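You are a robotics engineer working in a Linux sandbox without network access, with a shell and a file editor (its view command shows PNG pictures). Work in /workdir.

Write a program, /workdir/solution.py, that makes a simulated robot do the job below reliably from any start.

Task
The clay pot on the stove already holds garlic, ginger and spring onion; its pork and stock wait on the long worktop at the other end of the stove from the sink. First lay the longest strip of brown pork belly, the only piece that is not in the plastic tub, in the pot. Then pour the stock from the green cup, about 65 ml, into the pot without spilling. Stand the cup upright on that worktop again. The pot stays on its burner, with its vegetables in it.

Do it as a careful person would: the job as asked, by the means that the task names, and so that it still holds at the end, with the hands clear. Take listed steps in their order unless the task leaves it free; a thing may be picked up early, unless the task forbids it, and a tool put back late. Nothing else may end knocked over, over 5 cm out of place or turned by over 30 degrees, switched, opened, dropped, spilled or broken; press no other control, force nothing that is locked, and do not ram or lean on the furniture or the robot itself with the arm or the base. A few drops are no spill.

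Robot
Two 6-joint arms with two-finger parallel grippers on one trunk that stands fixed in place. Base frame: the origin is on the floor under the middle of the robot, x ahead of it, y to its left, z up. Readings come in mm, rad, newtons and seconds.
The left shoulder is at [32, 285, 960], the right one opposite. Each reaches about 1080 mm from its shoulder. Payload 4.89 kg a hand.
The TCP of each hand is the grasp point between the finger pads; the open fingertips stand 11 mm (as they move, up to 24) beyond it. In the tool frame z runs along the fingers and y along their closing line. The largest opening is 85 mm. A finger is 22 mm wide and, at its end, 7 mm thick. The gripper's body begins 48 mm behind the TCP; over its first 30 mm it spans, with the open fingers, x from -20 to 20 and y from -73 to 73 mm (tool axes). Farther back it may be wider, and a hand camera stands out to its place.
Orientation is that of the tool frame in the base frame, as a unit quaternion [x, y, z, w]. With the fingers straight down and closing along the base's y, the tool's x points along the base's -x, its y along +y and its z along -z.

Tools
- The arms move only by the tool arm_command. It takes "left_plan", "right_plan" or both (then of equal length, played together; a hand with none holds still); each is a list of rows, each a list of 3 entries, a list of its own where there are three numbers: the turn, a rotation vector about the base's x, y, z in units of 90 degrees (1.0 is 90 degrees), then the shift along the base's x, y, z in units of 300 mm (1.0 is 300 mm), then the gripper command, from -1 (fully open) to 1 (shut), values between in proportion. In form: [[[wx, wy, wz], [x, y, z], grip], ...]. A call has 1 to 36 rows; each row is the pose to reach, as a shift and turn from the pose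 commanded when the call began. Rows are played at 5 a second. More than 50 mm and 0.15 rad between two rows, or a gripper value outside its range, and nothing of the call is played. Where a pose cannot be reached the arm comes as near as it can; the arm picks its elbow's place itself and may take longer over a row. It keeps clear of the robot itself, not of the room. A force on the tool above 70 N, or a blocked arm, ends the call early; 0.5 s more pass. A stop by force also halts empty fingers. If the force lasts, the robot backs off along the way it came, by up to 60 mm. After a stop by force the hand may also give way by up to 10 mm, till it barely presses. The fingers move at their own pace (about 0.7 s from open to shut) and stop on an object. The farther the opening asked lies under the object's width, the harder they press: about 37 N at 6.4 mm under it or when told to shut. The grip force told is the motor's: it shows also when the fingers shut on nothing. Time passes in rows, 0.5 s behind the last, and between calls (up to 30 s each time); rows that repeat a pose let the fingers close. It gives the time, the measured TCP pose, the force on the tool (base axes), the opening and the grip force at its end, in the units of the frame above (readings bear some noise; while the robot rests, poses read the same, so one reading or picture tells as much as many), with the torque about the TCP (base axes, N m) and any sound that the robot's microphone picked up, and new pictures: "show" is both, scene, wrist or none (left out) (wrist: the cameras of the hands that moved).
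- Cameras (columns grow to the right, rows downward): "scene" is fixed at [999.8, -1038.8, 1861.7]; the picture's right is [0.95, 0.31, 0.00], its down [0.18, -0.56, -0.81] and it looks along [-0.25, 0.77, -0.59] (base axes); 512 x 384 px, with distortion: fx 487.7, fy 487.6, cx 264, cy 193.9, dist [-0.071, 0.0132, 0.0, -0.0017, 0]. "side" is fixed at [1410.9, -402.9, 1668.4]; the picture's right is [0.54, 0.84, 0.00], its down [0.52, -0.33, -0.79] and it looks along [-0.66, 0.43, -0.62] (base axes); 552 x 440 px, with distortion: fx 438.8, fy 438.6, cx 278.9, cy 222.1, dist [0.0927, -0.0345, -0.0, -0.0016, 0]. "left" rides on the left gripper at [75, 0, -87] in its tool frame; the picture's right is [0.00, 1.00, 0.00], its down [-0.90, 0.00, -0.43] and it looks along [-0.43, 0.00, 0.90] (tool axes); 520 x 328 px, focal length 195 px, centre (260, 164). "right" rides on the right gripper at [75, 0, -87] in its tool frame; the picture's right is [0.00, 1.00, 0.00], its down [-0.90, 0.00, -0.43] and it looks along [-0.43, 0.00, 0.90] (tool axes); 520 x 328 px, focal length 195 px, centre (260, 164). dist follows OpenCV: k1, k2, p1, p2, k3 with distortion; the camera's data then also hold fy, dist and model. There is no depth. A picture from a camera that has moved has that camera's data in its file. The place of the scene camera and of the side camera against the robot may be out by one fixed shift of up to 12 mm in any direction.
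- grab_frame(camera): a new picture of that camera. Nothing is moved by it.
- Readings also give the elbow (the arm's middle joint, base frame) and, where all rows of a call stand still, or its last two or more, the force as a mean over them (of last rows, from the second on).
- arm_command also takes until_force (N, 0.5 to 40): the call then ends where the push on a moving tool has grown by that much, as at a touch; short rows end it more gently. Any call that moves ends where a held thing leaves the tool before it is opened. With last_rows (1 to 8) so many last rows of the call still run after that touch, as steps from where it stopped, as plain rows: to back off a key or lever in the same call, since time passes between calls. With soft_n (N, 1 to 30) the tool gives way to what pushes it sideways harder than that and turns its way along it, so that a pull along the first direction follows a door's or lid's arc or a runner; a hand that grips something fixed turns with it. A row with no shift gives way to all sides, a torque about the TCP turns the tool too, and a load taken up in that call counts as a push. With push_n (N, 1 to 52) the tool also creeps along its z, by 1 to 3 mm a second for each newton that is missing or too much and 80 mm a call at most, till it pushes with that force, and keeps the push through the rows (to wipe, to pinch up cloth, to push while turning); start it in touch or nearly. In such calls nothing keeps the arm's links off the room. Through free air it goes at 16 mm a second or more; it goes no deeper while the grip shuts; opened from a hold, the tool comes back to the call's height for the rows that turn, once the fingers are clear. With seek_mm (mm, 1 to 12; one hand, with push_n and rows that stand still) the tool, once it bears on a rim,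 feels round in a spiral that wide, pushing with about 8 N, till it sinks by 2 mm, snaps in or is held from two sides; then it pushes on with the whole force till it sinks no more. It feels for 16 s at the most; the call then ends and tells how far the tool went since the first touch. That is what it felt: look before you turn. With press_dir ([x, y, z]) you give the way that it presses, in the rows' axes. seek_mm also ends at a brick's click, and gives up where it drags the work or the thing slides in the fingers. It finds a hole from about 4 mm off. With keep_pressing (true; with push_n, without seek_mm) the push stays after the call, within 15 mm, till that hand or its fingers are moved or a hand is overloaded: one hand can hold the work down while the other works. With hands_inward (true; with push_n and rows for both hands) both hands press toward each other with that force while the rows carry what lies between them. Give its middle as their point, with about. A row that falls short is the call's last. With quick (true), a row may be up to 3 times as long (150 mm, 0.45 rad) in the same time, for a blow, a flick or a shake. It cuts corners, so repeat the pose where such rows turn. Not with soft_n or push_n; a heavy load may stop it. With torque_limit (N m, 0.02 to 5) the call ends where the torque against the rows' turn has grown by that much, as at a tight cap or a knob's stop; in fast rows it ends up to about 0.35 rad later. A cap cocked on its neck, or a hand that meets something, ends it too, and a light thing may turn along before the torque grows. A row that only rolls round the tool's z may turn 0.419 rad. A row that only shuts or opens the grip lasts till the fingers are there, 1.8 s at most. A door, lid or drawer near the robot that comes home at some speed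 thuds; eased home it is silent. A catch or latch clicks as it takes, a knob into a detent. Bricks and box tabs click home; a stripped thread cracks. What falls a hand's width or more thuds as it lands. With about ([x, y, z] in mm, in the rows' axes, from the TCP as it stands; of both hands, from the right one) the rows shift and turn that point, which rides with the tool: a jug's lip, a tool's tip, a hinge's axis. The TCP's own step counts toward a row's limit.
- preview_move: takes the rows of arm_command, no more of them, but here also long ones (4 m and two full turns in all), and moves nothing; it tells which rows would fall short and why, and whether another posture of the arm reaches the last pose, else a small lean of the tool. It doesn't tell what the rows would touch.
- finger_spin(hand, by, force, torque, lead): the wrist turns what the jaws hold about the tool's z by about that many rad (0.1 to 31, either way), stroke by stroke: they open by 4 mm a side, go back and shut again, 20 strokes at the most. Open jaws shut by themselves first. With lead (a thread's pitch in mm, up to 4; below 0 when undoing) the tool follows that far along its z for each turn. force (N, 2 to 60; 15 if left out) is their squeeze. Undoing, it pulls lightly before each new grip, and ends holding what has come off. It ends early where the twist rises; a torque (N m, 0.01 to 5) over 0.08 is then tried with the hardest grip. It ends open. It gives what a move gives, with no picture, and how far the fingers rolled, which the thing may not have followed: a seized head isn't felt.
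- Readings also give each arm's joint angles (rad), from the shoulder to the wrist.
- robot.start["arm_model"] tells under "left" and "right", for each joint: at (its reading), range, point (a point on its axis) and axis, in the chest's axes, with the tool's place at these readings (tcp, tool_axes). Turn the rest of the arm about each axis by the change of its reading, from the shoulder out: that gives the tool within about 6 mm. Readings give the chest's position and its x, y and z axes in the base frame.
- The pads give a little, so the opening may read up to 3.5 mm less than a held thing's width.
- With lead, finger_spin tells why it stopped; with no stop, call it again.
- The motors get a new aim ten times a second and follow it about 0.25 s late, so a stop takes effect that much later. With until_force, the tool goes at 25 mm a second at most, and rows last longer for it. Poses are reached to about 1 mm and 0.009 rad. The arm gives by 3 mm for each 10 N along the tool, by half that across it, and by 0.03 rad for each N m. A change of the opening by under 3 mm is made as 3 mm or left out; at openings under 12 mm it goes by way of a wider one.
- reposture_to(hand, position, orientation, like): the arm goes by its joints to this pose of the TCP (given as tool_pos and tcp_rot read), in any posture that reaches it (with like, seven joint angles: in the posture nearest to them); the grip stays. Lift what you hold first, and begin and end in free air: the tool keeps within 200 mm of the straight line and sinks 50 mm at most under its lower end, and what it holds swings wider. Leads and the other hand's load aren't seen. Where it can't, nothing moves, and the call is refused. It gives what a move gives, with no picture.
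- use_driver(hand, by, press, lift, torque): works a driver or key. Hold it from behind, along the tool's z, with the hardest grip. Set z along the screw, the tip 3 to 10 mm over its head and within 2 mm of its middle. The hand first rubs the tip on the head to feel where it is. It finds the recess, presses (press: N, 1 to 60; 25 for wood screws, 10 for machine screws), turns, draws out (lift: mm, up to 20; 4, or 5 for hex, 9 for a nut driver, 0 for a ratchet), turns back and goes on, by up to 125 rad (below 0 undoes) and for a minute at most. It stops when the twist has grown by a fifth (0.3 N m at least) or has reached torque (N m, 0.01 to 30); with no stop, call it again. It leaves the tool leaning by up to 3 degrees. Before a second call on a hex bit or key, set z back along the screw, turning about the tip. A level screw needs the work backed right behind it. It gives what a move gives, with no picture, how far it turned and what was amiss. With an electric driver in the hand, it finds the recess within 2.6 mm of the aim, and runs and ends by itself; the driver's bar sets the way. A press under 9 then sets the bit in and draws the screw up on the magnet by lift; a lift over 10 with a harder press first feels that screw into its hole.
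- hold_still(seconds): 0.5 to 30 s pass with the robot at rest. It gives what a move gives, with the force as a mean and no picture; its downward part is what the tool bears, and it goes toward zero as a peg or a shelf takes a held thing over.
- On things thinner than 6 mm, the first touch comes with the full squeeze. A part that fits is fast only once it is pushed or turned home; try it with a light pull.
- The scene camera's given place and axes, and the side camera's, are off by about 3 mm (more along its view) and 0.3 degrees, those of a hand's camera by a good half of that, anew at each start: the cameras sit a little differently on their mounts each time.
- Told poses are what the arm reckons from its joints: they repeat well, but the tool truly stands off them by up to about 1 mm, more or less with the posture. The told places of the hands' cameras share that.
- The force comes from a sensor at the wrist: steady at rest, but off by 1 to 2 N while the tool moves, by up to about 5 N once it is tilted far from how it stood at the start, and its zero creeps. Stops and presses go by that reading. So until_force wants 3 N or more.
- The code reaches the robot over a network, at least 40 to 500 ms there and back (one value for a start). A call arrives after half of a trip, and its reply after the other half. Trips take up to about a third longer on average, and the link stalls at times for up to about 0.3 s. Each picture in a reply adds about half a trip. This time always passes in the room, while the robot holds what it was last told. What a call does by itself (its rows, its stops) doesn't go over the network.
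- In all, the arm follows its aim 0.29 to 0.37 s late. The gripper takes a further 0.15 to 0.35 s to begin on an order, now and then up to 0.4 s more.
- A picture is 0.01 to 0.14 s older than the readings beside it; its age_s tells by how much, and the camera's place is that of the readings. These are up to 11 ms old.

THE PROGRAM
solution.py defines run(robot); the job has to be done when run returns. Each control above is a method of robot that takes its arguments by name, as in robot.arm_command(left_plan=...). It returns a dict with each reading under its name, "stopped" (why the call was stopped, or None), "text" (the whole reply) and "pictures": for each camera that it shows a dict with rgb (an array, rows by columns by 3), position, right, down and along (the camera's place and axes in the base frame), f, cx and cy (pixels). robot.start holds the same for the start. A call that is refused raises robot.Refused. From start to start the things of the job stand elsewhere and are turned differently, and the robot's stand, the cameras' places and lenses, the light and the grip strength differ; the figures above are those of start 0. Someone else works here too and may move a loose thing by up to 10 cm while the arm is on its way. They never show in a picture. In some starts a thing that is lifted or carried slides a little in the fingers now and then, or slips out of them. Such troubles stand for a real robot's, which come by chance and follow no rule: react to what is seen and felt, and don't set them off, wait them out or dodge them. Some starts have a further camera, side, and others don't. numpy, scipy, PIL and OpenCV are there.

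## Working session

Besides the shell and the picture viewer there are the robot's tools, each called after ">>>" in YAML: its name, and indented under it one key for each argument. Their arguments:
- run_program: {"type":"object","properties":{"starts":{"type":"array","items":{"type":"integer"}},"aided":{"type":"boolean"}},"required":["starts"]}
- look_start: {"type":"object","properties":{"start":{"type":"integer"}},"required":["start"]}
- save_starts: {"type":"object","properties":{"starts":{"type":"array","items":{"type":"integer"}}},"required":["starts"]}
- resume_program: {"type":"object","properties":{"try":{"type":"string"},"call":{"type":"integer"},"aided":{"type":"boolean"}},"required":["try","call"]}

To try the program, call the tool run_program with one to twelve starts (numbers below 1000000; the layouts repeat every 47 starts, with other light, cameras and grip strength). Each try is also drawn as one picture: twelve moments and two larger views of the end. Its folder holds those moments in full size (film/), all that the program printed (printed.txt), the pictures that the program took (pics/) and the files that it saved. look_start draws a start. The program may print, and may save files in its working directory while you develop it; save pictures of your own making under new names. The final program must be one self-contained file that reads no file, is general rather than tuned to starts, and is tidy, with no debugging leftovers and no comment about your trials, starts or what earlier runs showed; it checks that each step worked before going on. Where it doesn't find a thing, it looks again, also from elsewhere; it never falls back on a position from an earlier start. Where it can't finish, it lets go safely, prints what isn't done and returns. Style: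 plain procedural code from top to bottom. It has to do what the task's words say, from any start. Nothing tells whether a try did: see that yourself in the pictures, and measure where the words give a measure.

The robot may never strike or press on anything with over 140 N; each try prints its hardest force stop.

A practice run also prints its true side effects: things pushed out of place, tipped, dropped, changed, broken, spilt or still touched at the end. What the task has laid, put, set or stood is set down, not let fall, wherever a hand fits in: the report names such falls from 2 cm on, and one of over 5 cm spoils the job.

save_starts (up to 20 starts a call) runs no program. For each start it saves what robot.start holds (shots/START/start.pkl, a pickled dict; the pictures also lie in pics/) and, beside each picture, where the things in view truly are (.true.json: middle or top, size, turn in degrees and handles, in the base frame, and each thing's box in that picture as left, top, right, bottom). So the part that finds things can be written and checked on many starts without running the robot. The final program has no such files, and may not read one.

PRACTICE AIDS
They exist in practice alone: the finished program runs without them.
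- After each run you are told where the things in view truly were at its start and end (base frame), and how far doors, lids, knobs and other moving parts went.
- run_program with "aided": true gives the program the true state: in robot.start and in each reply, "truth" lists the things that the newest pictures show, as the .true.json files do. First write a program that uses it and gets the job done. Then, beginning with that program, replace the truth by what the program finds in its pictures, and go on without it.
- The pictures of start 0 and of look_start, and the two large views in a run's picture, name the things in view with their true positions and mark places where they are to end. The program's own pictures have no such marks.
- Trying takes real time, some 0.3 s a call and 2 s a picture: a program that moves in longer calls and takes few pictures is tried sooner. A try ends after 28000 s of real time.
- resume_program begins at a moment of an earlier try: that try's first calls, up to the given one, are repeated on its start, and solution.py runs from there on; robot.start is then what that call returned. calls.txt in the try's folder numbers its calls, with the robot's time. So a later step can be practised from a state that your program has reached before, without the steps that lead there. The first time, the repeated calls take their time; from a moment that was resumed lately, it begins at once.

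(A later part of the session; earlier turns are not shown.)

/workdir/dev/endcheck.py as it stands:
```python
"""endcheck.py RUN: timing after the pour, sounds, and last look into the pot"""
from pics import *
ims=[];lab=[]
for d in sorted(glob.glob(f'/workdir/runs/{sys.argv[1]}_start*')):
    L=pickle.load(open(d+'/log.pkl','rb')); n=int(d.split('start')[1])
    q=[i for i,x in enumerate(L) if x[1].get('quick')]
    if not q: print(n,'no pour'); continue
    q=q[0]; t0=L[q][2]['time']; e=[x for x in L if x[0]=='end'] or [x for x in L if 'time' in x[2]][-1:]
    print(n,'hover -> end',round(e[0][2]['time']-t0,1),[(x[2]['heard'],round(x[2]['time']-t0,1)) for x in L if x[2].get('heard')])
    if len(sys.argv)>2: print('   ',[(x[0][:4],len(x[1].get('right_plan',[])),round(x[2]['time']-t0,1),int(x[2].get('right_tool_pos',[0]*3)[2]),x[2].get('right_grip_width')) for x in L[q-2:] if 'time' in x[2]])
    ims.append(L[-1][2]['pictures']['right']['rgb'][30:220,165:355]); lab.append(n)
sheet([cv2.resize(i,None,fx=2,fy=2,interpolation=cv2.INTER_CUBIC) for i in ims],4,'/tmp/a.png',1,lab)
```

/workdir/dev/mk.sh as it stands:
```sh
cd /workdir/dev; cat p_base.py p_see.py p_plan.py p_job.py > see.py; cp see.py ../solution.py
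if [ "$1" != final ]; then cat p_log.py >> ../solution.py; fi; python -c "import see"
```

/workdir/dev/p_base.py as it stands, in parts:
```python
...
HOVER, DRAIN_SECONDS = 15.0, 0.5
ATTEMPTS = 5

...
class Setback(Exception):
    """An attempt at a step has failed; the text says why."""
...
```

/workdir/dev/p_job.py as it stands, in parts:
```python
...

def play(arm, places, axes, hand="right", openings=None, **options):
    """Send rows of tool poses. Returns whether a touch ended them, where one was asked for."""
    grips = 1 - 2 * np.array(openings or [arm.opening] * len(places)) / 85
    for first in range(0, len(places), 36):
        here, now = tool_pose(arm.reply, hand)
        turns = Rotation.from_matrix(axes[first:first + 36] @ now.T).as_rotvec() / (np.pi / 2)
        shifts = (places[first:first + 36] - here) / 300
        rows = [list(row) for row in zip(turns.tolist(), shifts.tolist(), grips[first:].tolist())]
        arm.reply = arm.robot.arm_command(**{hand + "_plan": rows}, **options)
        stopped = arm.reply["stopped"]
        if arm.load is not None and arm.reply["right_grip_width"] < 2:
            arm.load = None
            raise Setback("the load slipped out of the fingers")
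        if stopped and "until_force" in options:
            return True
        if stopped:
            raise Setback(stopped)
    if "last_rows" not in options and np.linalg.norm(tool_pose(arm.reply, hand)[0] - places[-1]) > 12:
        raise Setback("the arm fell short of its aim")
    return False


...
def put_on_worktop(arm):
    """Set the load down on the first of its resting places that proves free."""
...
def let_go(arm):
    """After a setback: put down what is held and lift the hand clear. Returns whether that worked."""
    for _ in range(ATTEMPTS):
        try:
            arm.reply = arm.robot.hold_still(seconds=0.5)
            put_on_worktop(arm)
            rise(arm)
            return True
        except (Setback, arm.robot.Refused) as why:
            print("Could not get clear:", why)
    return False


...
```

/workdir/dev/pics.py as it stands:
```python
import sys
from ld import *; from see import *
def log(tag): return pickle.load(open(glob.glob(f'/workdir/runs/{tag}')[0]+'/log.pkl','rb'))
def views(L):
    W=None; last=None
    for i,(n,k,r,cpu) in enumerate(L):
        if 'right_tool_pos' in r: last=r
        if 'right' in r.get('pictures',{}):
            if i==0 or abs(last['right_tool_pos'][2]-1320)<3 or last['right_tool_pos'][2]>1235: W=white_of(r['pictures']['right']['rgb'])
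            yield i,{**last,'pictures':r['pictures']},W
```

View /tmp/a.png

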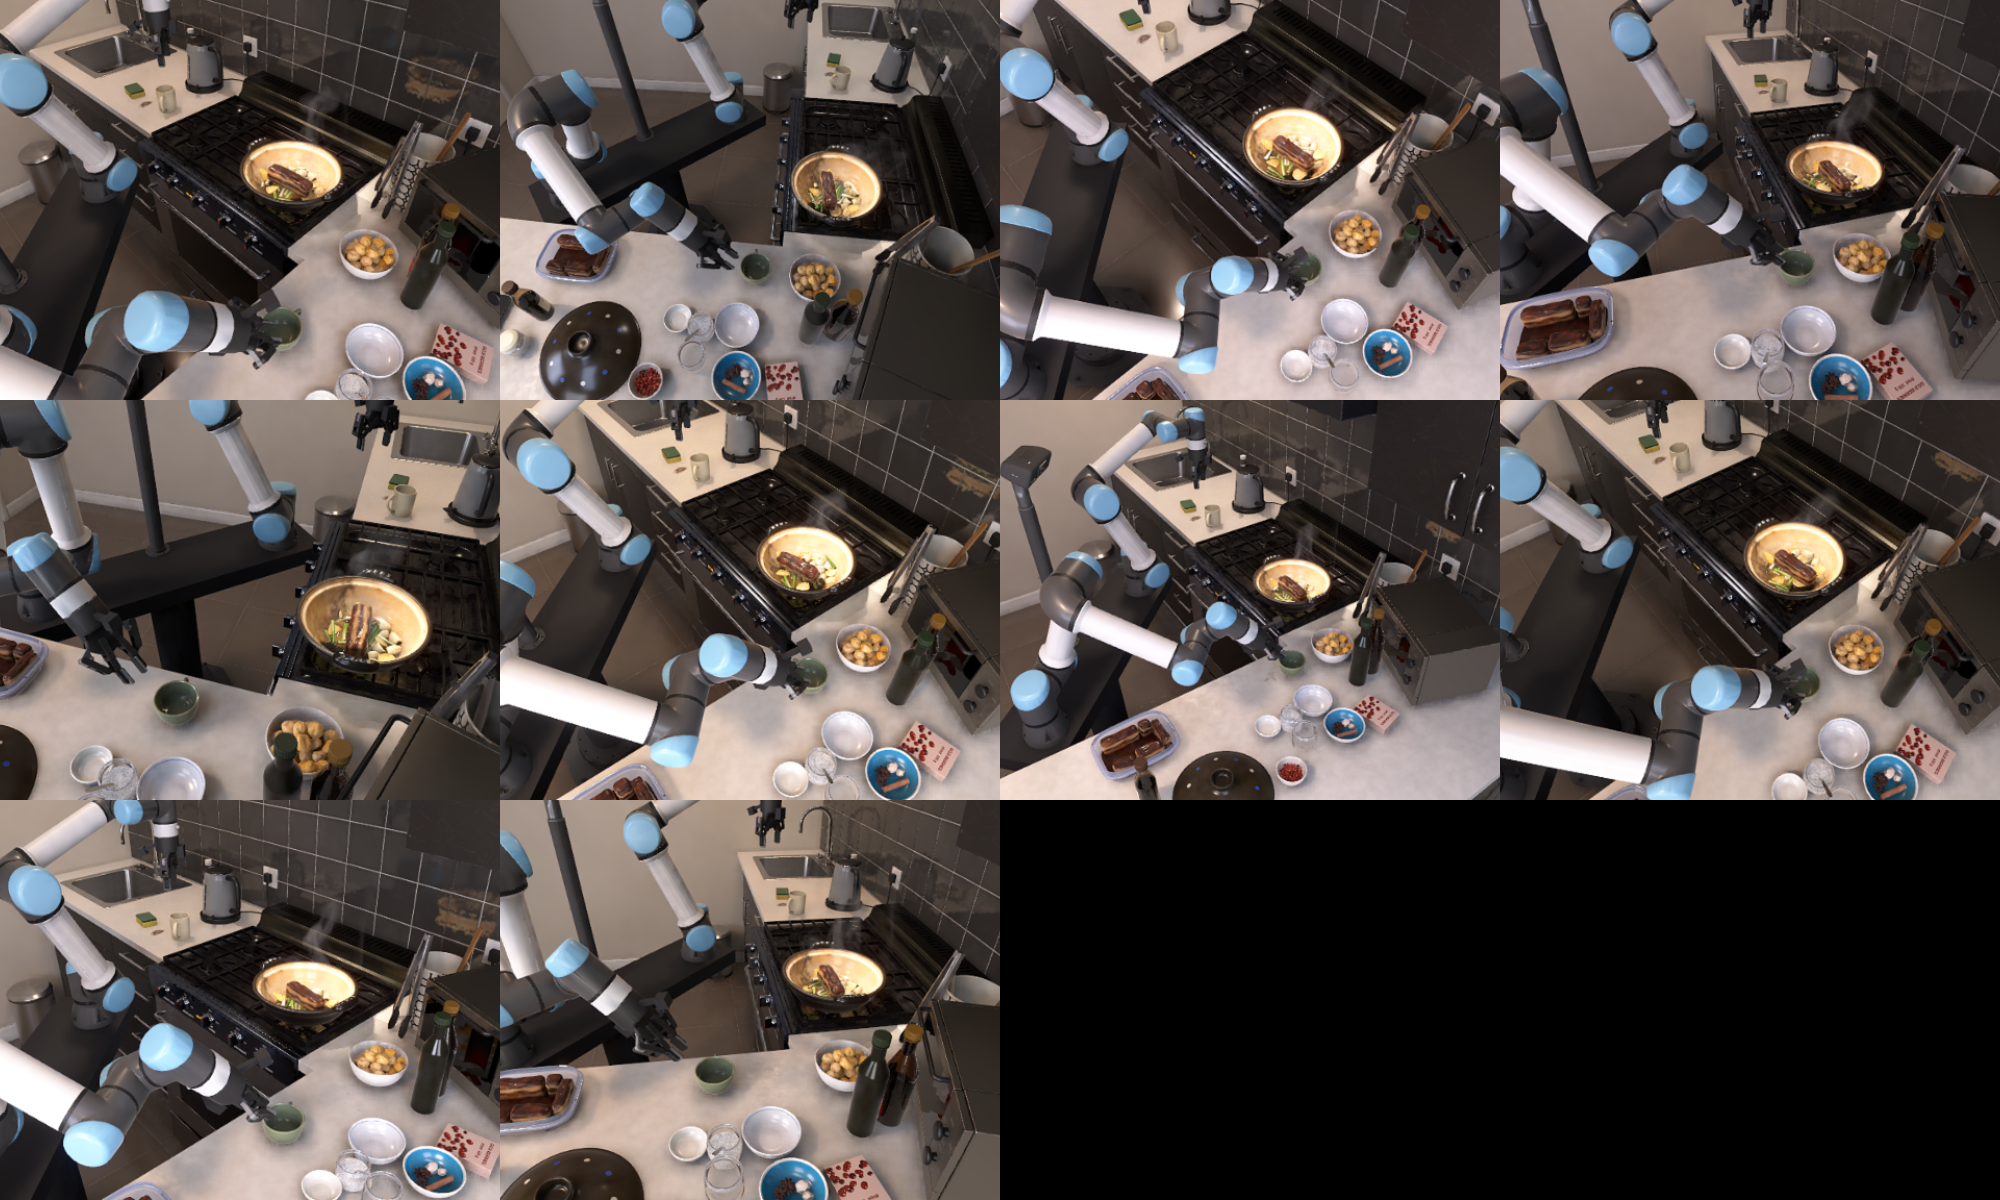

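```bash
cd /workdir/dev; python - <<'E'
s=open('p_job.py').read()
old='''        stopped = arm.reply["stopped"]
        if arm.load is not None and arm.reply["right_grip_width"] < 2:
            arm.load = None
            raise Setback("the load slipped out of the fingers")
'''
new='''        stopped = arm.reply["stopped"]
        if load_is_lost(arm):
            raise Setback("the load slipped out of the fingers")
'''
assert old in s
s=s.replace(old,new)
old='''def play(arm, places'''
new='''def load_is_lost(arm):
    """Whether the last reply shows that the load has left the fingers; it is then no longer counted as held."""
    empty = arm.reply["right_grip_width"] < 2 or "left the tool" in (arm.reply["stopped"] or "")
    lost = empty and arm.load is not None
    if lost:
        arm.load = None
    return lost


def play(arm, places'''
s=s.replace(old,new,1)
old='''            arm.reply = arm.robot.hold_still(seconds=0.5)
            put_on_worktop(arm)
'''
new='''            arm.reply = arm.robot.hold_still(seconds=0.5)
            if not load_is_lost(arm):
                put_on_worktop(arm)
'''
assert old in s
s=s.replace(old,new)
s=s.replace("ATTEMPTS = 5","ATTEMPTS = 6")
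open('p_job.py','w').write(s)
E
sed -i 's/^ATTEMPTS = 5/ATTEMPTS = 6/' p_base.py; sh mk.sh; python endcheck.py 026 2>&1 | head -12
```

```text
195 hover -> end 3.7 []
198 hover -> end 4.8 []
204 hover -> end 3.7 []
206 hover -> end 4.0 []
208 hover -> end 3.9 []
210 hover -> end 4.2 []
211 hover -> end 3.5 [('thud', 0.0)]
212 hover -> end 3.9 []
213 hover -> end 3.9 []
214 hover -> end 3.4 []
```

>>> run_program:
  starts: [215,217,218,220,222,223,226,227,230,231,232,233]

```text
start 215: the program ran to its end; ended at 123 s after 58 calls; force stops 0; side effects: none; picture: runs/027_start215/film.png
truly, at the start (base frame, mm): long pork belly strip middle [780.0, -177.0, 934.0], turned 154.0 degrees; clay pot middle [778.0, 212.0, 993.0], turned -135.0 degrees; green cup middle [1008.0, -242.0, 935.0], turned 127.0 degrees; worktop top [651.0, -735.0, 910.0], turned -135.0 degrees
truly, at the end (base frame, mm): long pork belly strip middle [772.0, 212.0, 981.0], turned 141.0 degrees; clay pot middle [778.0, 212.0, 993.0], turned -135.0 degrees; green cup middle [723.0, -246.0, 935.0], turned 124.0 degrees; sauce dish middle [801.0, -429.0, 923.0], turned -135.0 degrees; sugar jar middle [865.0, -392.0, 937.0], turned -135.0 degrees; sugar spoon middle [874.0, -412.0, 951.0], turned -70.0 degrees; small white bowl middle [923.0, -312.0, 931.0], turned -135.0 degrees; empty glass jar middle [915.0, -451.0, 939.0], turned -135.0 degrees; narrow pork belly strip middle [493.0, -522.0, 935.0], turned -43.0 degrees; pork belly cube middle [439.0, -512.0, 935.0], turned -130.0 degrees; goji berry dish middle [894.0, -576.0, 928.0], turned -135.0 degrees; peeled chestnut middle [923.0, -90.0, 952.0], turned 127.0 degrees; star anise middle [1007.0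, -379.0, 921.0], turned -135.0 degrees; star anise middle [1006.0, -401.0, 923.0], turned -116.0 degrees; peeled chestnut middle [954.0, -110.0, 962.0], turned 118.0 degrees; thick pork belly piece middle [487.0, -595.0, 938.0], turned -135.0 degrees
Setback: the cup has slid too far in the fingers to pour with
Done.

start 217: the program ran to its end; ended at 97 s after 35 calls; force stops 0; side effects: none; picture: runs/027_start217/film.png
truly, at the start (base frame, mm): long pork belly strip middle [717.0, -98.0, 934.0], turned -134.0 degrees; clay pot middle [778.0, 283.0, 993.0], turned -135.0 degrees; green cup middle [1008.0, -171.0, 935.0], turned 127.0 degrees; worktop top [651.0, -665.0, 910.0], turned -135.0 degrees; pork belly cube middle [439.0, -442.0, 935.0], turned -130.0 degrees; narrow pork belly strip middle [493.0, -451.0, 935.0], turned -43.0 degrees
truly, at the end (base frame, mm): long pork belly strip middle [757.0, 278.0, 987.0], turned -34.0 degrees; clay pot middle [778.0, 283.0, 993.0], turned -135.0 degrees; green cup middle [808.0, -85.0, 935.0], turned 143.0 degrees; worktop top [651.0, -665.0, 910.0], turned -135.0 degrees; small white bowl middle [923.0, -241.0, 931.0], turned -135.0 degrees; sugar jar middle [865.0, -322.0, 937.0], turned -135.0 degrees; sugar spoon middle [874.0, -341.0, 951.0], turned -70.0 degrees; peeled chestnut middle [923.0, -19.0, 952.0], turned 127.0 degrees; peeled chestnut middle [954.0, -39.0, 962.0], turned 118.0 degrees; peeled chestnut middle [919.0, 5.0, 963.0], turned 111.0 degrees; peeled chestnut middle [948.0, -32.0, 944.0], turned -71.0 degrees; peeled chestnut middle [949.0, -17.0, 966.0], turned -140.0 degrees; sauce dish middle [801.0, -359.0, 923.0], turned -135.0 degrees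; peeled chestnut middle [918.0, -1.0, 940.0], turned -118.0 degrees; peeled chestnut middle [941.0, 17.0, 973.0], turned 46.0 degrees; peeled chestnut middle [954.0, -5.0, 948.0], turned 79.0 degrees
truly, parts that move: front left burner knob turns from 0 (shut) to 270 (open) degrees: 0 at the start, 0 to 0 on the way, 0 at the end; front right burner knob turns from 0 (shut) to 270 (open) degrees: 180 at the start, 180 to 180 on the way, 180 at the end
Done.

start 218: the program ran to its end; ended at 95 s after 35 calls; force stops 0; side effects: none; picture: runs/027_start218/film.png
truly, at the start (base frame, mm): long pork belly strip middle [795.0, -182.0, 934.0], turned 76.0 degrees; clay pot middle [778.0, 283.0, 993.0], turned -135.0 degrees; green cup middle [1008.0, -171.0, 935.0], turned 127.0 degrees; worktop top [651.0, -665.0, 910.0], turned -135.0 degrees; oven dial middle [474.0, 322.0, 866.0], turned to 0.0 degrees (shut 0.0, open 270.0)
truly, at the end (base frame, mm): long pork belly strip middle [789.0, 297.0, 981.0], turned 122.0 degrees; clay pot middle [778.0, 283.0, 993.0], turned -135.0 degrees; green cup middle [814.0, -88.0, 935.0], turned 142.0 degrees; worktop top [651.0, -665.0, 910.0], turned -135.0 degrees; small white bowl middle [923.0, -241.0, 931.0], turned -135.0 degrees; sugar jar middle [865.0, -322.0, 937.0], turned -135.0 degrees; sugar spoon middle [875.0, -341.0, 951.0], turned -70.0 degrees; peeled chestnut middle [923.0, -19.0, 952.0], turned 127.0 degrees; peeled chestnut middle [954.0, -39.0, 962.0], turned 118.0 degrees; peeled chestnut middle [919.0, 5.0, 963.0], turned 111.0 degrees; peeled chestnut middle [948.0, -31.0, 944.0], turned -71.0 degrees; peeled chestnut middle [949.0, -17.0, 966.0],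 turned -140.0 degrees; sauce dish middle [801.0, -358.0, 923.0], turned -135.0 degrees; peeled chestnut middle [918.0, -1.0, 940.0], turned -118.0 degrees; peeled chestnut middle [941.0, 17.0, 973.0], turned 46.0 degrees; peeled chestnut middle [954.0, -5.0, 948.0], turned 79.0 degrees
truly, parts that move: oven dial turns from 0 (shut) to 270 (open) degrees: 0 at the start, 0 to 0 on the way, 0 at the end; front left burner knob turns from 0 (shut) to 270 (open) degrees: 0 at the start, 0 to 0 on the way, 0 at the end; rear left burner knob turns from 0 (shut) to 270 (open) degrees: 0 at the start, 0 to 0 on the way, 0 at the end
Done.

start 220: the program ran to its end; ended at 96 s after 42 calls; force stops 0; side effects: none; picture: runs/027_start220/film.png
truly, at the start (base frame, mm): long pork belly strip middle [679.0, -293.0, 934.0], turned 18.0 degrees; clay pot middle [778.0, 212.0, 993.0], turned -135.0 degrees; green cup middle [1008.0, -242.0, 935.0], turned 127.0 degrees; worktop top [651.0, -735.0, 910.0], turned -135.0 degrees
truly, at the end (base frame, mm): long pork belly strip middle [769.0, 219.0, 981.0], turned 140.0 degrees; clay pot middle [778.0, 212.0, 993.0], turned -135.0 degrees; green cup middle [822.0, -150.0, 935.0], turned 131.0 degrees; worktop top [651.0, -735.0, 910.0], turned -135.0 degrees; small white bowl middle [923.0, -312.0, 931.0], turned -135.0 degrees; sugar jar middle [865.0, -392.0, 937.0], turned -135.0 degrees; sugar spoon middle [875.0, -412.0, 951.0], turned -70.0 degrees; peeled chestnut middle [923.0, -90.0, 952.0], turned 127.0 degrees; peeled chestnut middle [954.0, -110.0, 962.0], turned 118.0 degrees; peeled chestnut middle [919.0, -65.0, 963.0], turned 111.0 degrees; peeled chestnut middle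 [949.0, -87.0, 966.0], turned -140.0 degrees; peeled chestnut middle [948.0, -102.0, 944.0], turned -71.0 degrees; sauce dish middle [801.0, -429.0, 923.0], turned -135.0 degrees; peeled chestnut middle [918.0, -72.0, 940.0], turned -118.0 degrees; peeled chestnut middle [941.0, -54.0, 973.0], turned 46.0 degrees; peeled chestnut middle [954.0, -75.0, 948.0], turned 79.0 degrees
truly, parts that move: cutlery drawer slides from 0 (shut) to 420 (open) mm: 0 at the start, 0 to 0 on the way, 0 at the end
Done.

start 222: the program ran to its end; ended at 86 s after 35 calls; force stops 0; side effects: none; picture: runs/027_start222/film.png
truly, at the start (base frame, mm): long pork belly strip middle [708.0, -231.0, 934.0], turned 80.0 degrees; clay pot middle [778.0, 283.0, 993.0], turned -135.0 degrees; green cup middle [1008.0, -171.0, 935.0], turned 127.0 degrees; worktop top [651.0, -665.0, 910.0], turned -135.0 degrees
truly, at the end (base frame, mm): long pork belly strip middle [771.0, 286.0, 981.0], turned 138.0 degrees; clay pot middle [778.0, 283.0, 993.0], turned -135.0 degrees; green cup middle [818.0, -79.0, 935.0], turned 128.0 degrees; small white bowl middle [923.0, -241.0, 931.0], turned -135.0 degrees; sugar jar middle [865.0, -322.0, 937.0], turned -135.0 degrees; sugar spoon middle [875.0, -341.0, 951.0], turned -70.0 degrees; peeled chestnut middle [923.0, -19.0, 952.0], turned 127.0 degrees; peeled chestnut middle [954.0, -39.0, 962.0], turned 118.0 degrees; peeled chestnut middle [919.0, 5.0, 963.0], turned 111.0 degrees; sauce dish middle [801.0, -358.0, 923.0], turned -135.0 degrees; peeled chestnut middle [949.0, -17.0, 966.0], turned -140.0 degrees; peeled chestnut middle [948.0, -31.0, 944.0], turned -71.0 degrees; peeled chestnut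 middle [918.0, -1.0, 940.0], turned -118.0 degrees; peeled chestnut middle [941.0, 17.0, 973.0], turned 46.0 degrees; peeled chestnut middle [954.0, -5.0, 948.0], turned 79.0 degrees; peeled chestnut middle [910.0, 29.0, 944.0], turned 51.0 degrees
Done.

start 223: the program ran to its end; ended at 101 s after 42 calls; force stops 0; side effects: none; picture: runs/027_start223/film.png
truly, at the start (base frame, mm): long pork belly strip middle [710.0, -243.0, 934.0], turned 156.0 degrees; clay pot middle [778.0, 283.0, 993.0], turned -135.0 degrees; green cup middle [1008.0, -171.0, 935.0], turned 127.0 degrees; worktop top [651.0, -665.0, 910.0], turned -135.0 degrees; lid middle [539.0, -663.0, 1093.0], turned -135.0 degrees; soy sauce bottle middle [539.0, -663.0, 1004.0], turned -135.0 degrees; short pork belly piece middle [432.0, -578.0, 933.0], turned -135.0 degrees; red pork belly strip middle [383.0, -499.0, 936.0], turned -134.0 degrees; plastic tub middle [439.0, -509.0, 938.0], turned -135.0 degrees; thick pork belly piece middle [487.0, -524.0, 938.0], turned -135.0 degrees; pork belly cube middle [439.0, -442.0, 935.0], turned -130.0 degrees; narrow pork belly strip middle [493.0, -451.0, 935.0], turned -43.0 degrees; dial middle [587.0, -756.0, 958.0], turned to 0.0 degrees (shut 0.0, open 355.0); kitchen scale tare button middle [353.0, -841.0, 929.0], slid to -0.0 (shut 0.0, open 2.0); kitchen timer middle [587.0, -756.0, 927.0], turned -125.0 degrees; oven dial middle [474.0, 322.0, 866.0], turned to 0.0 degrees (shut 0.0, open 270.0)
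truly, at the end (base frame, mm): long pork belly strip middle [779.0, 284.0, 980.0], turned 139.0 degrees; clay pot middle [778.0, 283.0, 993.0], turned -135.0 degrees; green cup middle [807.0, -92.0, 935.0], turned 142.0 degrees; worktop top [651.0, -665.0, 910.0], turned -135.0 degrees; small white bowl middle [923.0, -241.0, 931.0], turned -135.0 degrees; sugar jar middle [865.0, -322.0, 937.0], turned -135.0 degrees; sugar spoon middle [875.0, -341.0, 951.0], turned -70.0 degrees; peeled chestnut middle [923.0, -19.0, 952.0], turned 127.0 degrees; peeled chestnut middle [954.0, -39.0, 962.0], turned 118.0 degrees; sauce dish middle [801.0, -358.0, 923.0], turned -135.0 degrees; peeled chestnut middle [919.0, 5.0, 963.0], turned 111.0 degrees; peeled chestnut middle [948.0, -31.0, 944.0], turned -71.0 degrees; peeled chestnut middle [949.0, -17.0, 966.0], turned -140.0 degrees; peeled chestnut middle [941.0, 17.0, 973.0], turned 46.0 degrees; peeled chestnut middle [954.0, -5.0, 948.0], turned 79.0 degrees; peeled chestnut middle [910.0, 29.0, 944.0], turned 51.0 degrees
truly, parts that move: dial turns from 0 (shut) to 355 (open) degrees: 0 at the start, 0 to 0 on the way, 0 at the end; kitchen scale tare button slides from 0 (shut) to 2 (open) mm: -0 at the start, -0 to -0 on the way, -0 at the end; oven dial turns from 0 (shut) to 270 (open) degrees: 0 at the start, 0 to 0 on the way, 0 at the end; front left burner knob turns from 0 (shut) to 270 (open) degrees: 0 at the start, 0 to 0 on the way, 0 at the end; rear left burner knob turns from 0 (shut) to 270 (open) degrees: 0 at the start, 0 to 0 on the way, 0 at the end; cutlery drawer slides from 0 (shut) to 420 (open) mm: 0 at the start, 0 to 0 on the way, 0 at the end
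Done.

start 226: the program ran to its end; ended at 104 s after 40 calls; force stops 0; side effects: none; picture: runs/027_start226/film.png
truly, at the start (base frame, mm): long pork belly strip middle [639.0, -244.0, 934.0], turned 67.0 degrees; clay pot middle [742.0, 248.0, 993.0], turned -135.0 degrees; green cup middle [973.0, -207.0, 935.0], turned 127.0 degrees; worktop top [615.0, -700.0, 910.0], turned -135.0 degrees; pork belly cube middle [404.0, -477.0, 935.0], turned -130.0 degrees; narrow pork belly strip middle [458.0, -486.0, 935.0], turned -43.0 degrees
truly, at the end (base frame, mm): long pork belly strip middle [733.0, 254.0, 979.0], turned 140.0 degrees; clay pot middle [742.0, 248.0, 993.0], turned -135.0 degrees; green cup middle [778.0, -117.0, 935.0], turned 142.0 degrees; worktop top [615.0, -700.0, 910.0], turned -135.0 degrees; small white bowl middle [887.0, -276.0, 931.0], turned -135.0 degrees; sugar jar middle [830.0, -357.0, 937.0], turned -135.0 degrees; sugar spoon middle [839.0, -376.0, 951.0], turned -70.0 degrees; peeled chestnut middle [888.0, -55.0, 952.0], turned 127.0 degrees; peeled chestnut middle [918.0, -74.0, 962.0], turned 118.0 degrees; peeled chestnut middle [884.0, -30.0, 963.0], turned 111.0 degrees; peeled chestnut middle [912.0, -67.0, 944.0], turned -71.0 degrees; peeled chestnut middle [913.0, -52.0, 966.0], turned -140.0 degrees; peeled chestnut middle [883.0, -36.0, 940.0], turned -118.0 degrees; sauce dish middle [766.0, -394.0, 923.0], turned -135.0 degrees; peeled chestnut middle [906.0, -18.0, 973.0], turned 46.0 degrees; peeled chestnut middle [919.0, -40.0, 948.0], turned 79.0 degrees
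Done.

start 227: the program ran to its end; ended at 85 s after 35 calls; force stops 0; side effects: none; picture: runs/027_start227/film.png
truly, at the start (base frame, mm): long pork belly strip middle [658.0, -337.0, 934.0], turned 37.0 degrees; clay pot middle [742.0, 248.0, 993.0], turned -135.0 degrees; green cup middle [973.0, -207.0, 935.0], turned 127.0 degrees; worktop top [615.0, -700.0, 910.0], turned -135.0 degrees
truly, at the end (base frame, mm): long pork belly strip middle [738.0, 248.0, 981.0], turned 143.0 degrees; clay pot middle [742.0, 248.0, 993.0], turned -135.0 degrees; green cup middle [781.0, -114.0, 935.0], turned 140.0 degrees; worktop top [615.0, -700.0, 910.0], turned -135.0 degrees; small white bowl middle [887.0, -276.0, 931.0], turned -135.0 degrees; sugar jar middle [830.0, -357.0, 937.0], turned -135.0 degrees; sugar spoon middle [839.0, -376.0, 951.0], turned -70.0 degrees; peeled chestnut middle [888.0, -55.0, 952.0], turned 127.0 degrees; peeled chestnut middle [918.0, -74.0, 962.0], turned 118.0 degrees; peeled chestnut middle [884.0, -30.0, 963.0], turned 111.0 degrees; peeled chestnut middle [912.0, -67.0, 944.0], turned -71.0 degrees; peeled chestnut middle [913.0, -52.0, 966.0], turned -140.0 degrees; peeled chestnut middle [883.0, -36.0, 940.0], turned -118.0 degrees; sauce dish middle [766.0, -394.0, 923.0], turned -135.0 degrees; peeled chestnut middle [906.0, -18.0, 973.0], turned 46.0 degrees; peeled chestnut middle [919.0, -40.0, 948.0], turned 79.0 degrees
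truly, parts that move: cutlery drawer slides from 0 (shut) to 420 (open) mm: 0 at the start, 0 to 0 on the way, 0 at the end
Done.

start 230: the program ran to its end; ended at 91 s after 40 calls; force stops 0; side effects: none; picture: runs/027_start230/film.png
truly, at the start (base frame, mm): long pork belly strip middle [755.0, -126.0, 934.0], turned 43.0 degrees; clay pot middle [778.0, 283.0, 993.0], turned -135.0 degrees; green cup middle [1008.0, -171.0, 935.0], turned 127.0 degrees; worktop top [651.0, -665.0, 910.0], turned -135.0 degrees; oven dial middle [474.0, 322.0, 866.0], turned to 0.0 degrees (shut 0.0, open 270.0); rear right burner knob middle [571.0, 225.0, 866.0], turned to 0.0 degrees (shut 0.0, open 270.0); garlic clove middle [707.0, 291.0, 954.0], turned 156.0 degrees; ginger slice middle [706.0, 336.0, 963.0], turned -146.0 degrees; ginger slice middle [721.0, 269.0, 952.0], turned -135.0 degrees; spring onion piece middle [719.0, 323.0, 959.0], turned 50.0 degrees; spring onion piece middle [736.0, 236.0, 954.0], turned -68.0 degrees; spring onion piece middle [735.0, 251.0, 955.0], turned -62.0 degrees; spring onion piece middle [741.0, 271.0, 956.0], turned 106.0 degrees
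truly, at the end (base frame, mm): long pork belly strip middle [770.0, 288.0, 981.0], turned 139.0 degrees; clay pot middle [778.0, 283.0, 993.0], turned -135.0 degrees; green cup middle [827.0, -76.0, 935.0], turned 131.0 degrees; worktop top [651.0, -665.0, 910.0], turned -135.0 degrees; small white bowl middle [923.0, -241.0, 931.0], turned -135.0 degrees; sugar jar middle [865.0, -322.0, 937.0], turned -135.0 degrees; sugar spoon middle [874.0, -341.0, 951.0], turned -70.0 degrees; peeled chestnut middle [923.0, -19.0, 952.0], turned 127.0 degrees; peeled chestnut middle [954.0, -39.0, 962.0], turned 118.0 degrees; peeled chestnut middle [919.0, 5.0, 963.0], turned 111.0 degrees; peeled chestnut middle [949.0, -17.0, 966.0], turned -140.0 degrees; peeled chestnut middle [948.0, -32.0, 944.0], turned -71.0 degrees; peeled chestnut middle [918.0, -1.0, 940.0], turned -118.0 degrees; sauce dish middle [801.0, -359.0, 923.0], turned -135.0 degrees; peeled chestnut middle [941.0, 17.0, 973.0], turned 46.0 degrees; peeled chestnut middle [954.0, -5.0, 948.0], turned 79.0 degrees
truly, parts that move: oven dial turns from 0 (shut) to 270 (open) degrees: 0 at the start, 0 to 0 on the way, 0 at the end; rear right burner knob turns from 0 (shut) to 270 (open) degrees: 0 at the start, 0 to 0 on the way, 0 at the end; front left burner knob turns from 0 (shut) to 270 (open) degrees: 0 at the start, 0 to 0 on the way, 0 at the end; rear left burner knob turns from 0 (shut) to 270 (open) degrees: 0 at the start, 0 to 0 on the way, 0 at the end
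Done.

start 231: the program ran to its end; ended at 86 s after 35 calls; force stops 0; side effects: none; picture: runs/027_start231/film.png
truly, at the start (base frame, mm): long pork belly strip middle [755.0, -162.0, 934.0], turned 80.0 degrees; clay pot middle [778.0, 283.0, 993.0], turned -135.0 degrees; green cup middle [1008.0, -171.0, 935.0], turned 127.0 degrees; worktop top [651.0, -665.0, 910.0], turned -135.0 degrees
truly, at the end (base frame, mm): long pork belly strip middle [774.0, 284.0, 980.0], turned 143.0 degrees; clay pot middle [778.0, 283.0, 993.0], turned -135.0 degrees; green cup middle [823.0, -81.0, 935.0], turned 135.0 degrees; small white bowl middle [923.0, -241.0, 931.0], turned -135.0 degrees; sugar jar middle [865.0, -322.0, 937.0], turned -135.0 degrees; sugar spoon middle [875.0, -341.0, 951.0], turned -70.0 degrees; peeled chestnut middle [923.0, -19.0, 952.0], turned 127.0 degrees; peeled chestnut middle [954.0, -39.0, 962.0], turned 118.0 degrees; peeled chestnut middle [919.0, 5.0, 963.0], turned 111.0 degrees; peeled chestnut middle [949.0, -17.0, 966.0], turned -140.0 degrees; peeled chestnut middle [948.0, -31.0, 944.0], turned -71.0 degrees; sauce dish middle [801.0, -358.0, 923.0], turned -135.0 degrees; peeled chestnut middle [918.0, -1.0, 940.0], turned -118.0 degrees; peeled chestnut middle [941.0, 17.0, 973.0], turned 46.0 degrees; peeled chestnut middle [954.0, -5.0, 948.0], turned 79.0 degrees; peeled chestnut middle [910.0, 29.0, 944.0], turned 51.0 degrees
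truly, parts that move: front left burner knob turns from 0 (shut) to 270 (open) degrees: 0 at the start, 0 to 0 on the way, 0 at the end
Done.

start 232: the program ran to its end; ended at 92 s after 40 calls; force stops 0; side effects: none; picture: runs/027_start232/film.png
truly, at the start (base frame, mm): long pork belly strip middle [651.0, -346.0, 934.0], turned 32.0 degrees; clay pot middle [778.0, 283.0, 993.0], turned -135.0 degrees; green cup middle [822.0, -80.0, 935.0], turned -35.0 degrees; worktop top [651.0, -665.0, 910.0], turned -135.0 degrees; oven dial middle [474.0, 322.0, 866.0], turned to 0.0 degrees (shut 0.0, open 270.0); rear right burner knob middle [571.0, 225.0, 866.0], turned to 0.0 degrees (shut 0.0, open 270.0); ginger slice middle [706.0, 337.0, 963.0], turned -146.0 degrees; ginger slice middle [720.0, 269.0, 952.0], turned -135.0 degrees; spring onion piece middle [719.0, 323.0, 959.0], turned 50.0 degrees; spring onion piece middle [736.0, 237.0, 954.0], turned -68.0 degrees; spring onion piece middle [735.0, 252.0, 955.0], turned -62.0 degrees; spring onion piece middle [741.0, 271.0, 956.0], turned 106.0 degrees; rear left burner knob middle [377.0, 419.0, 866.0], turned to 0.0 degrees (shut 0.0, open 270.0); spring onion piece middle [733.0, 322.0, 953.0], turned -86.0 degrees; spring onion piece middle [744.0, 309.0, 952.0], turned 100.0 degrees; front right burner knob middle [654.0, 142.0, 866.0], turned to 180.0 degrees (shut 0.0, open 270.0)
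truly, at the end (base frame, mm): long pork belly strip middle [774.0, 289.0, 980.0], turned 139.0 degrees; clay pot middle [778.0, 283.0, 993.0], turned -135.0 degrees; green cup middle [725.0, -205.0, 935.0], turned -113.0 degrees; sauce dish middle [801.0, -358.0, 923.0], turned -135.0 degrees; sugar jar middle [865.0, -322.0, 937.0], turned -135.0 degrees; sugar spoon middle [875.0, -341.0, 951.0], turned -70.0 degrees; small white bowl middle [923.0, -241.0, 931.0], turned -135.0 degrees; empty glass jar middle [915.0, -380.0, 939.0], turned -135.0 degrees; narrow pork belly strip middle [493.0, -451.0, 935.0], turned -43.0 degrees; pork belly cube middle [439.0, -442.0, 935.0], turned -130.0 degrees; goji berry dish middle [895.0, -505.0, 928.0], turned -135.0 degrees; star anise middle [1007.0, -308.0, 921.0], turned -135.0 degrees; medium burner cap middle [443.0, 615.0, 918.0], turned -135.0 degrees; star anise middle [1006.0, -330.0, 923.0], turned -116.0 degrees; star anise middle [1016.0, -315.0, 930.0], turned -102.0 degrees; clay pot lid middle [722.0, -595.0, 949.0], turned -135.0 degrees
truly, parts that move: oven dial turns from 0 (shut) to 270 (open) degrees: 0 at the start, 0 to 0 on the way, 0 at the end; rear right burner knob turns from 0 (shut) to 270 (open) degrees: 0 at the start, 0 to 0 on the way, 0 at the end; rear left burner knob turns from 0 (shut) to 270 (open) degrees: 0 at the start, 0 to 0 on the way, 0 at the end; front right burner knob turns from 0 (shut) to 270 (open) degrees: 180 at the start, 180 to 180 on the way, 180 at the end; front left burner knob turns from 0 (shut) to 270 (open) degrees: 0 at the start, 0 to 0 on the way, 0 at the end; cutlery drawer slides from 0 (shut) to 420 (open) mm: 0 at the start, 0 to 0 on the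 way, 0 at the end
Done.

start 233: the program ran to its end; ended at 101 s after 39 calls; force stops 0; side effects: none; picture: runs/027_start233/film.png
truly, at the start (base frame, mm): long pork belly strip middle [650.0, -247.0, 934.0], turned -175.0 degrees; clay pot middle [778.0, 283.0, 993.0], turned -135.0 degrees; green cup middle [1008.0, -171.0, 935.0], turned 127.0 degrees; worktop top [651.0, -665.0, 910.0], turned -135.0 degrees; oven dial middle [474.0, 322.0, 866.0], turned to 0.0 degrees (shut 0.0, open 270.0); rear right burner knob middle [571.0, 225.0, 866.0], turned to 0.0 degrees (shut 0.0, open 270.0); garlic clove middle [707.0, 291.0, 954.0], turned 156.0 degrees; ginger slice middle [706.0, 336.0, 963.0], turned -146.0 degrees; ginger slice middle [721.0, 269.0, 952.0], turned -135.0 degrees; spring onion piece middle [719.0, 323.0, 959.0], turned 50.0 degrees; spring onion piece middle [736.0, 236.0, 954.0], turned -68.0 degrees; spring onion piece middle [735.0, 251.0, 955.0], turned -62.0 degrees; spring onion piece middle [741.0, 271.0, 956.0], turned 106.0 degrees; rear left burner knob middle [378.0, 419.0, 866.0], turned to 0.0 degrees (shut 0.0, open 270.0); spring onion piece middle [733.0, 322.0, 953.0], turned -86.0 degrees; spring onion piece middle [744.0, 309.0, 952.0], turned 100.0 degrees
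truly, at the end (base frame, mm): long pork belly strip middle [777.0, 280.0, 980.0], turned -41.0 degrees; clay pot middle [778.0, 283.0, 993.0], turned -135.0 degrees; green cup middle [814.0, -84.0, 935.0], turned 134.0 degrees; small white bowl middle [923.0, -241.0, 931.0], turned -135.0 degrees; sugar jar middle [865.0, -322.0, 937.0], turned -135.0 degrees; sugar spoon middle [874.0, -341.0, 951.0], turned -70.0 degrees; peeled chestnut middle [923.0, -19.0, 952.0], turned 127.0 degrees; peeled chestnut middle [954.0, -39.0, 962.0], turned 118.0 degrees; sauce dish middle [801.0, -359.0, 923.0], turned -135.0 degrees; peeled chestnut middle [919.0, 5.0, 963.0], turned 111.0 degrees; peeled chestnut middle [948.0, -32.0, 944.0], turned -71.0 degrees; peeled chestnut middle [949.0, -17.0, 966.0], turned -140.0 degrees; peeled chestnut middle [918.0, -1.0, 940.0], turned -118.0 degrees; peeled chestnut middle [941.0, 17.0, 973.0], turned 46.0 degrees; peeled chestnut middle [954.0, -5.0, 948.0], turned 79.0 degrees; peeled chestnut middle [910.0, 29.0, 944.0], turned 51.0 degrees
truly, parts that move: oven dial turns from 0 (shut) to 270 (open) degrees: 0 at the start, 0 to 0 on the way, 0 at the end; rear right burner knob turns from 0 (shut) to 270 (open) degrees: 0 at the start, 0 to 0 on the way, 0 at the end; rear left burner knob turns from 0 (shut) to 270 (open) degrees: 0 at the start, 0 to 0 on the way, 0 at the end; front left burner knob turns from 0 (shut) to 270 (open) degrees: 0 at the start, 0 to 0 on the way, 0 at the end; cutlery drawer slides from 0 (shut) to 420 (open) mm: 0 at the start, 0 to 0 on the way, 0 at the end
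Done.
```

```bash
cd /workdir/dev; python endcheck.py 027 2>&1 | head -12; cat > ends.py <<'E'
"""ends.py RUN: last film frame of each start -> /tmp/a.png"""
import sys,glob
from PIL import Image,ImageDraw
ds=sorted(d for a in sys.argv[1:] for d in glob.glob(f'/workdir/runs/{a}*'))
S=Image.new('RGB',(4*500,(len(ds)+3)//4*400))
for i,d in enumerate(ds):
    im=Image.open(sorted(glob.glob(d+'/film/*'))[-1]).convert('RGB').crop((70,0,570,400)); ImageDraw.Draw(im).text((4,4),d.split('start')[1],fill='yellow')
    S.paste(im,((i%4)*500,(i//4)*400))
S.save('/tmp/a.png')
E
python ends.py 027; python - <<'E'
from PIL import Image
import glob
fs=sorted(glob.glob('/workdir/runs/026_start211/film/*')); print(fs[-3:])
S=Image.new('RGB',(1800,750))
for i,f in enumerate((fs[-3],fs[-1])): S.paste(Image.open(f).crop((220,90,520,340)).resize((900,750),Image.BICUBIC),(i*900,0))
S.save('/tmp/b.png')
E
```

```text
215 hover -> end 3.3 []
217 hover -> end 4.2 []
218 hover -> end 4.0 []
220 hover -> end 3.4 []
222 hover -> end 3.3 []
223 hover -> end 3.7 []
226 hover -> end 4.1 []
227 hover -> end 3.6 []
230 hover -> end 4.5 []
231 hover -> end 3.6 []
232 hover -> end 3.6 []
233 hover -> end 3.8 []
['/workdir/runs/026_start211/film/09_76s.png', '/workdir/runs/026_start211/film/10_84s.png', '/workdir/runs/026_start211/film/11_87s.png']
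```

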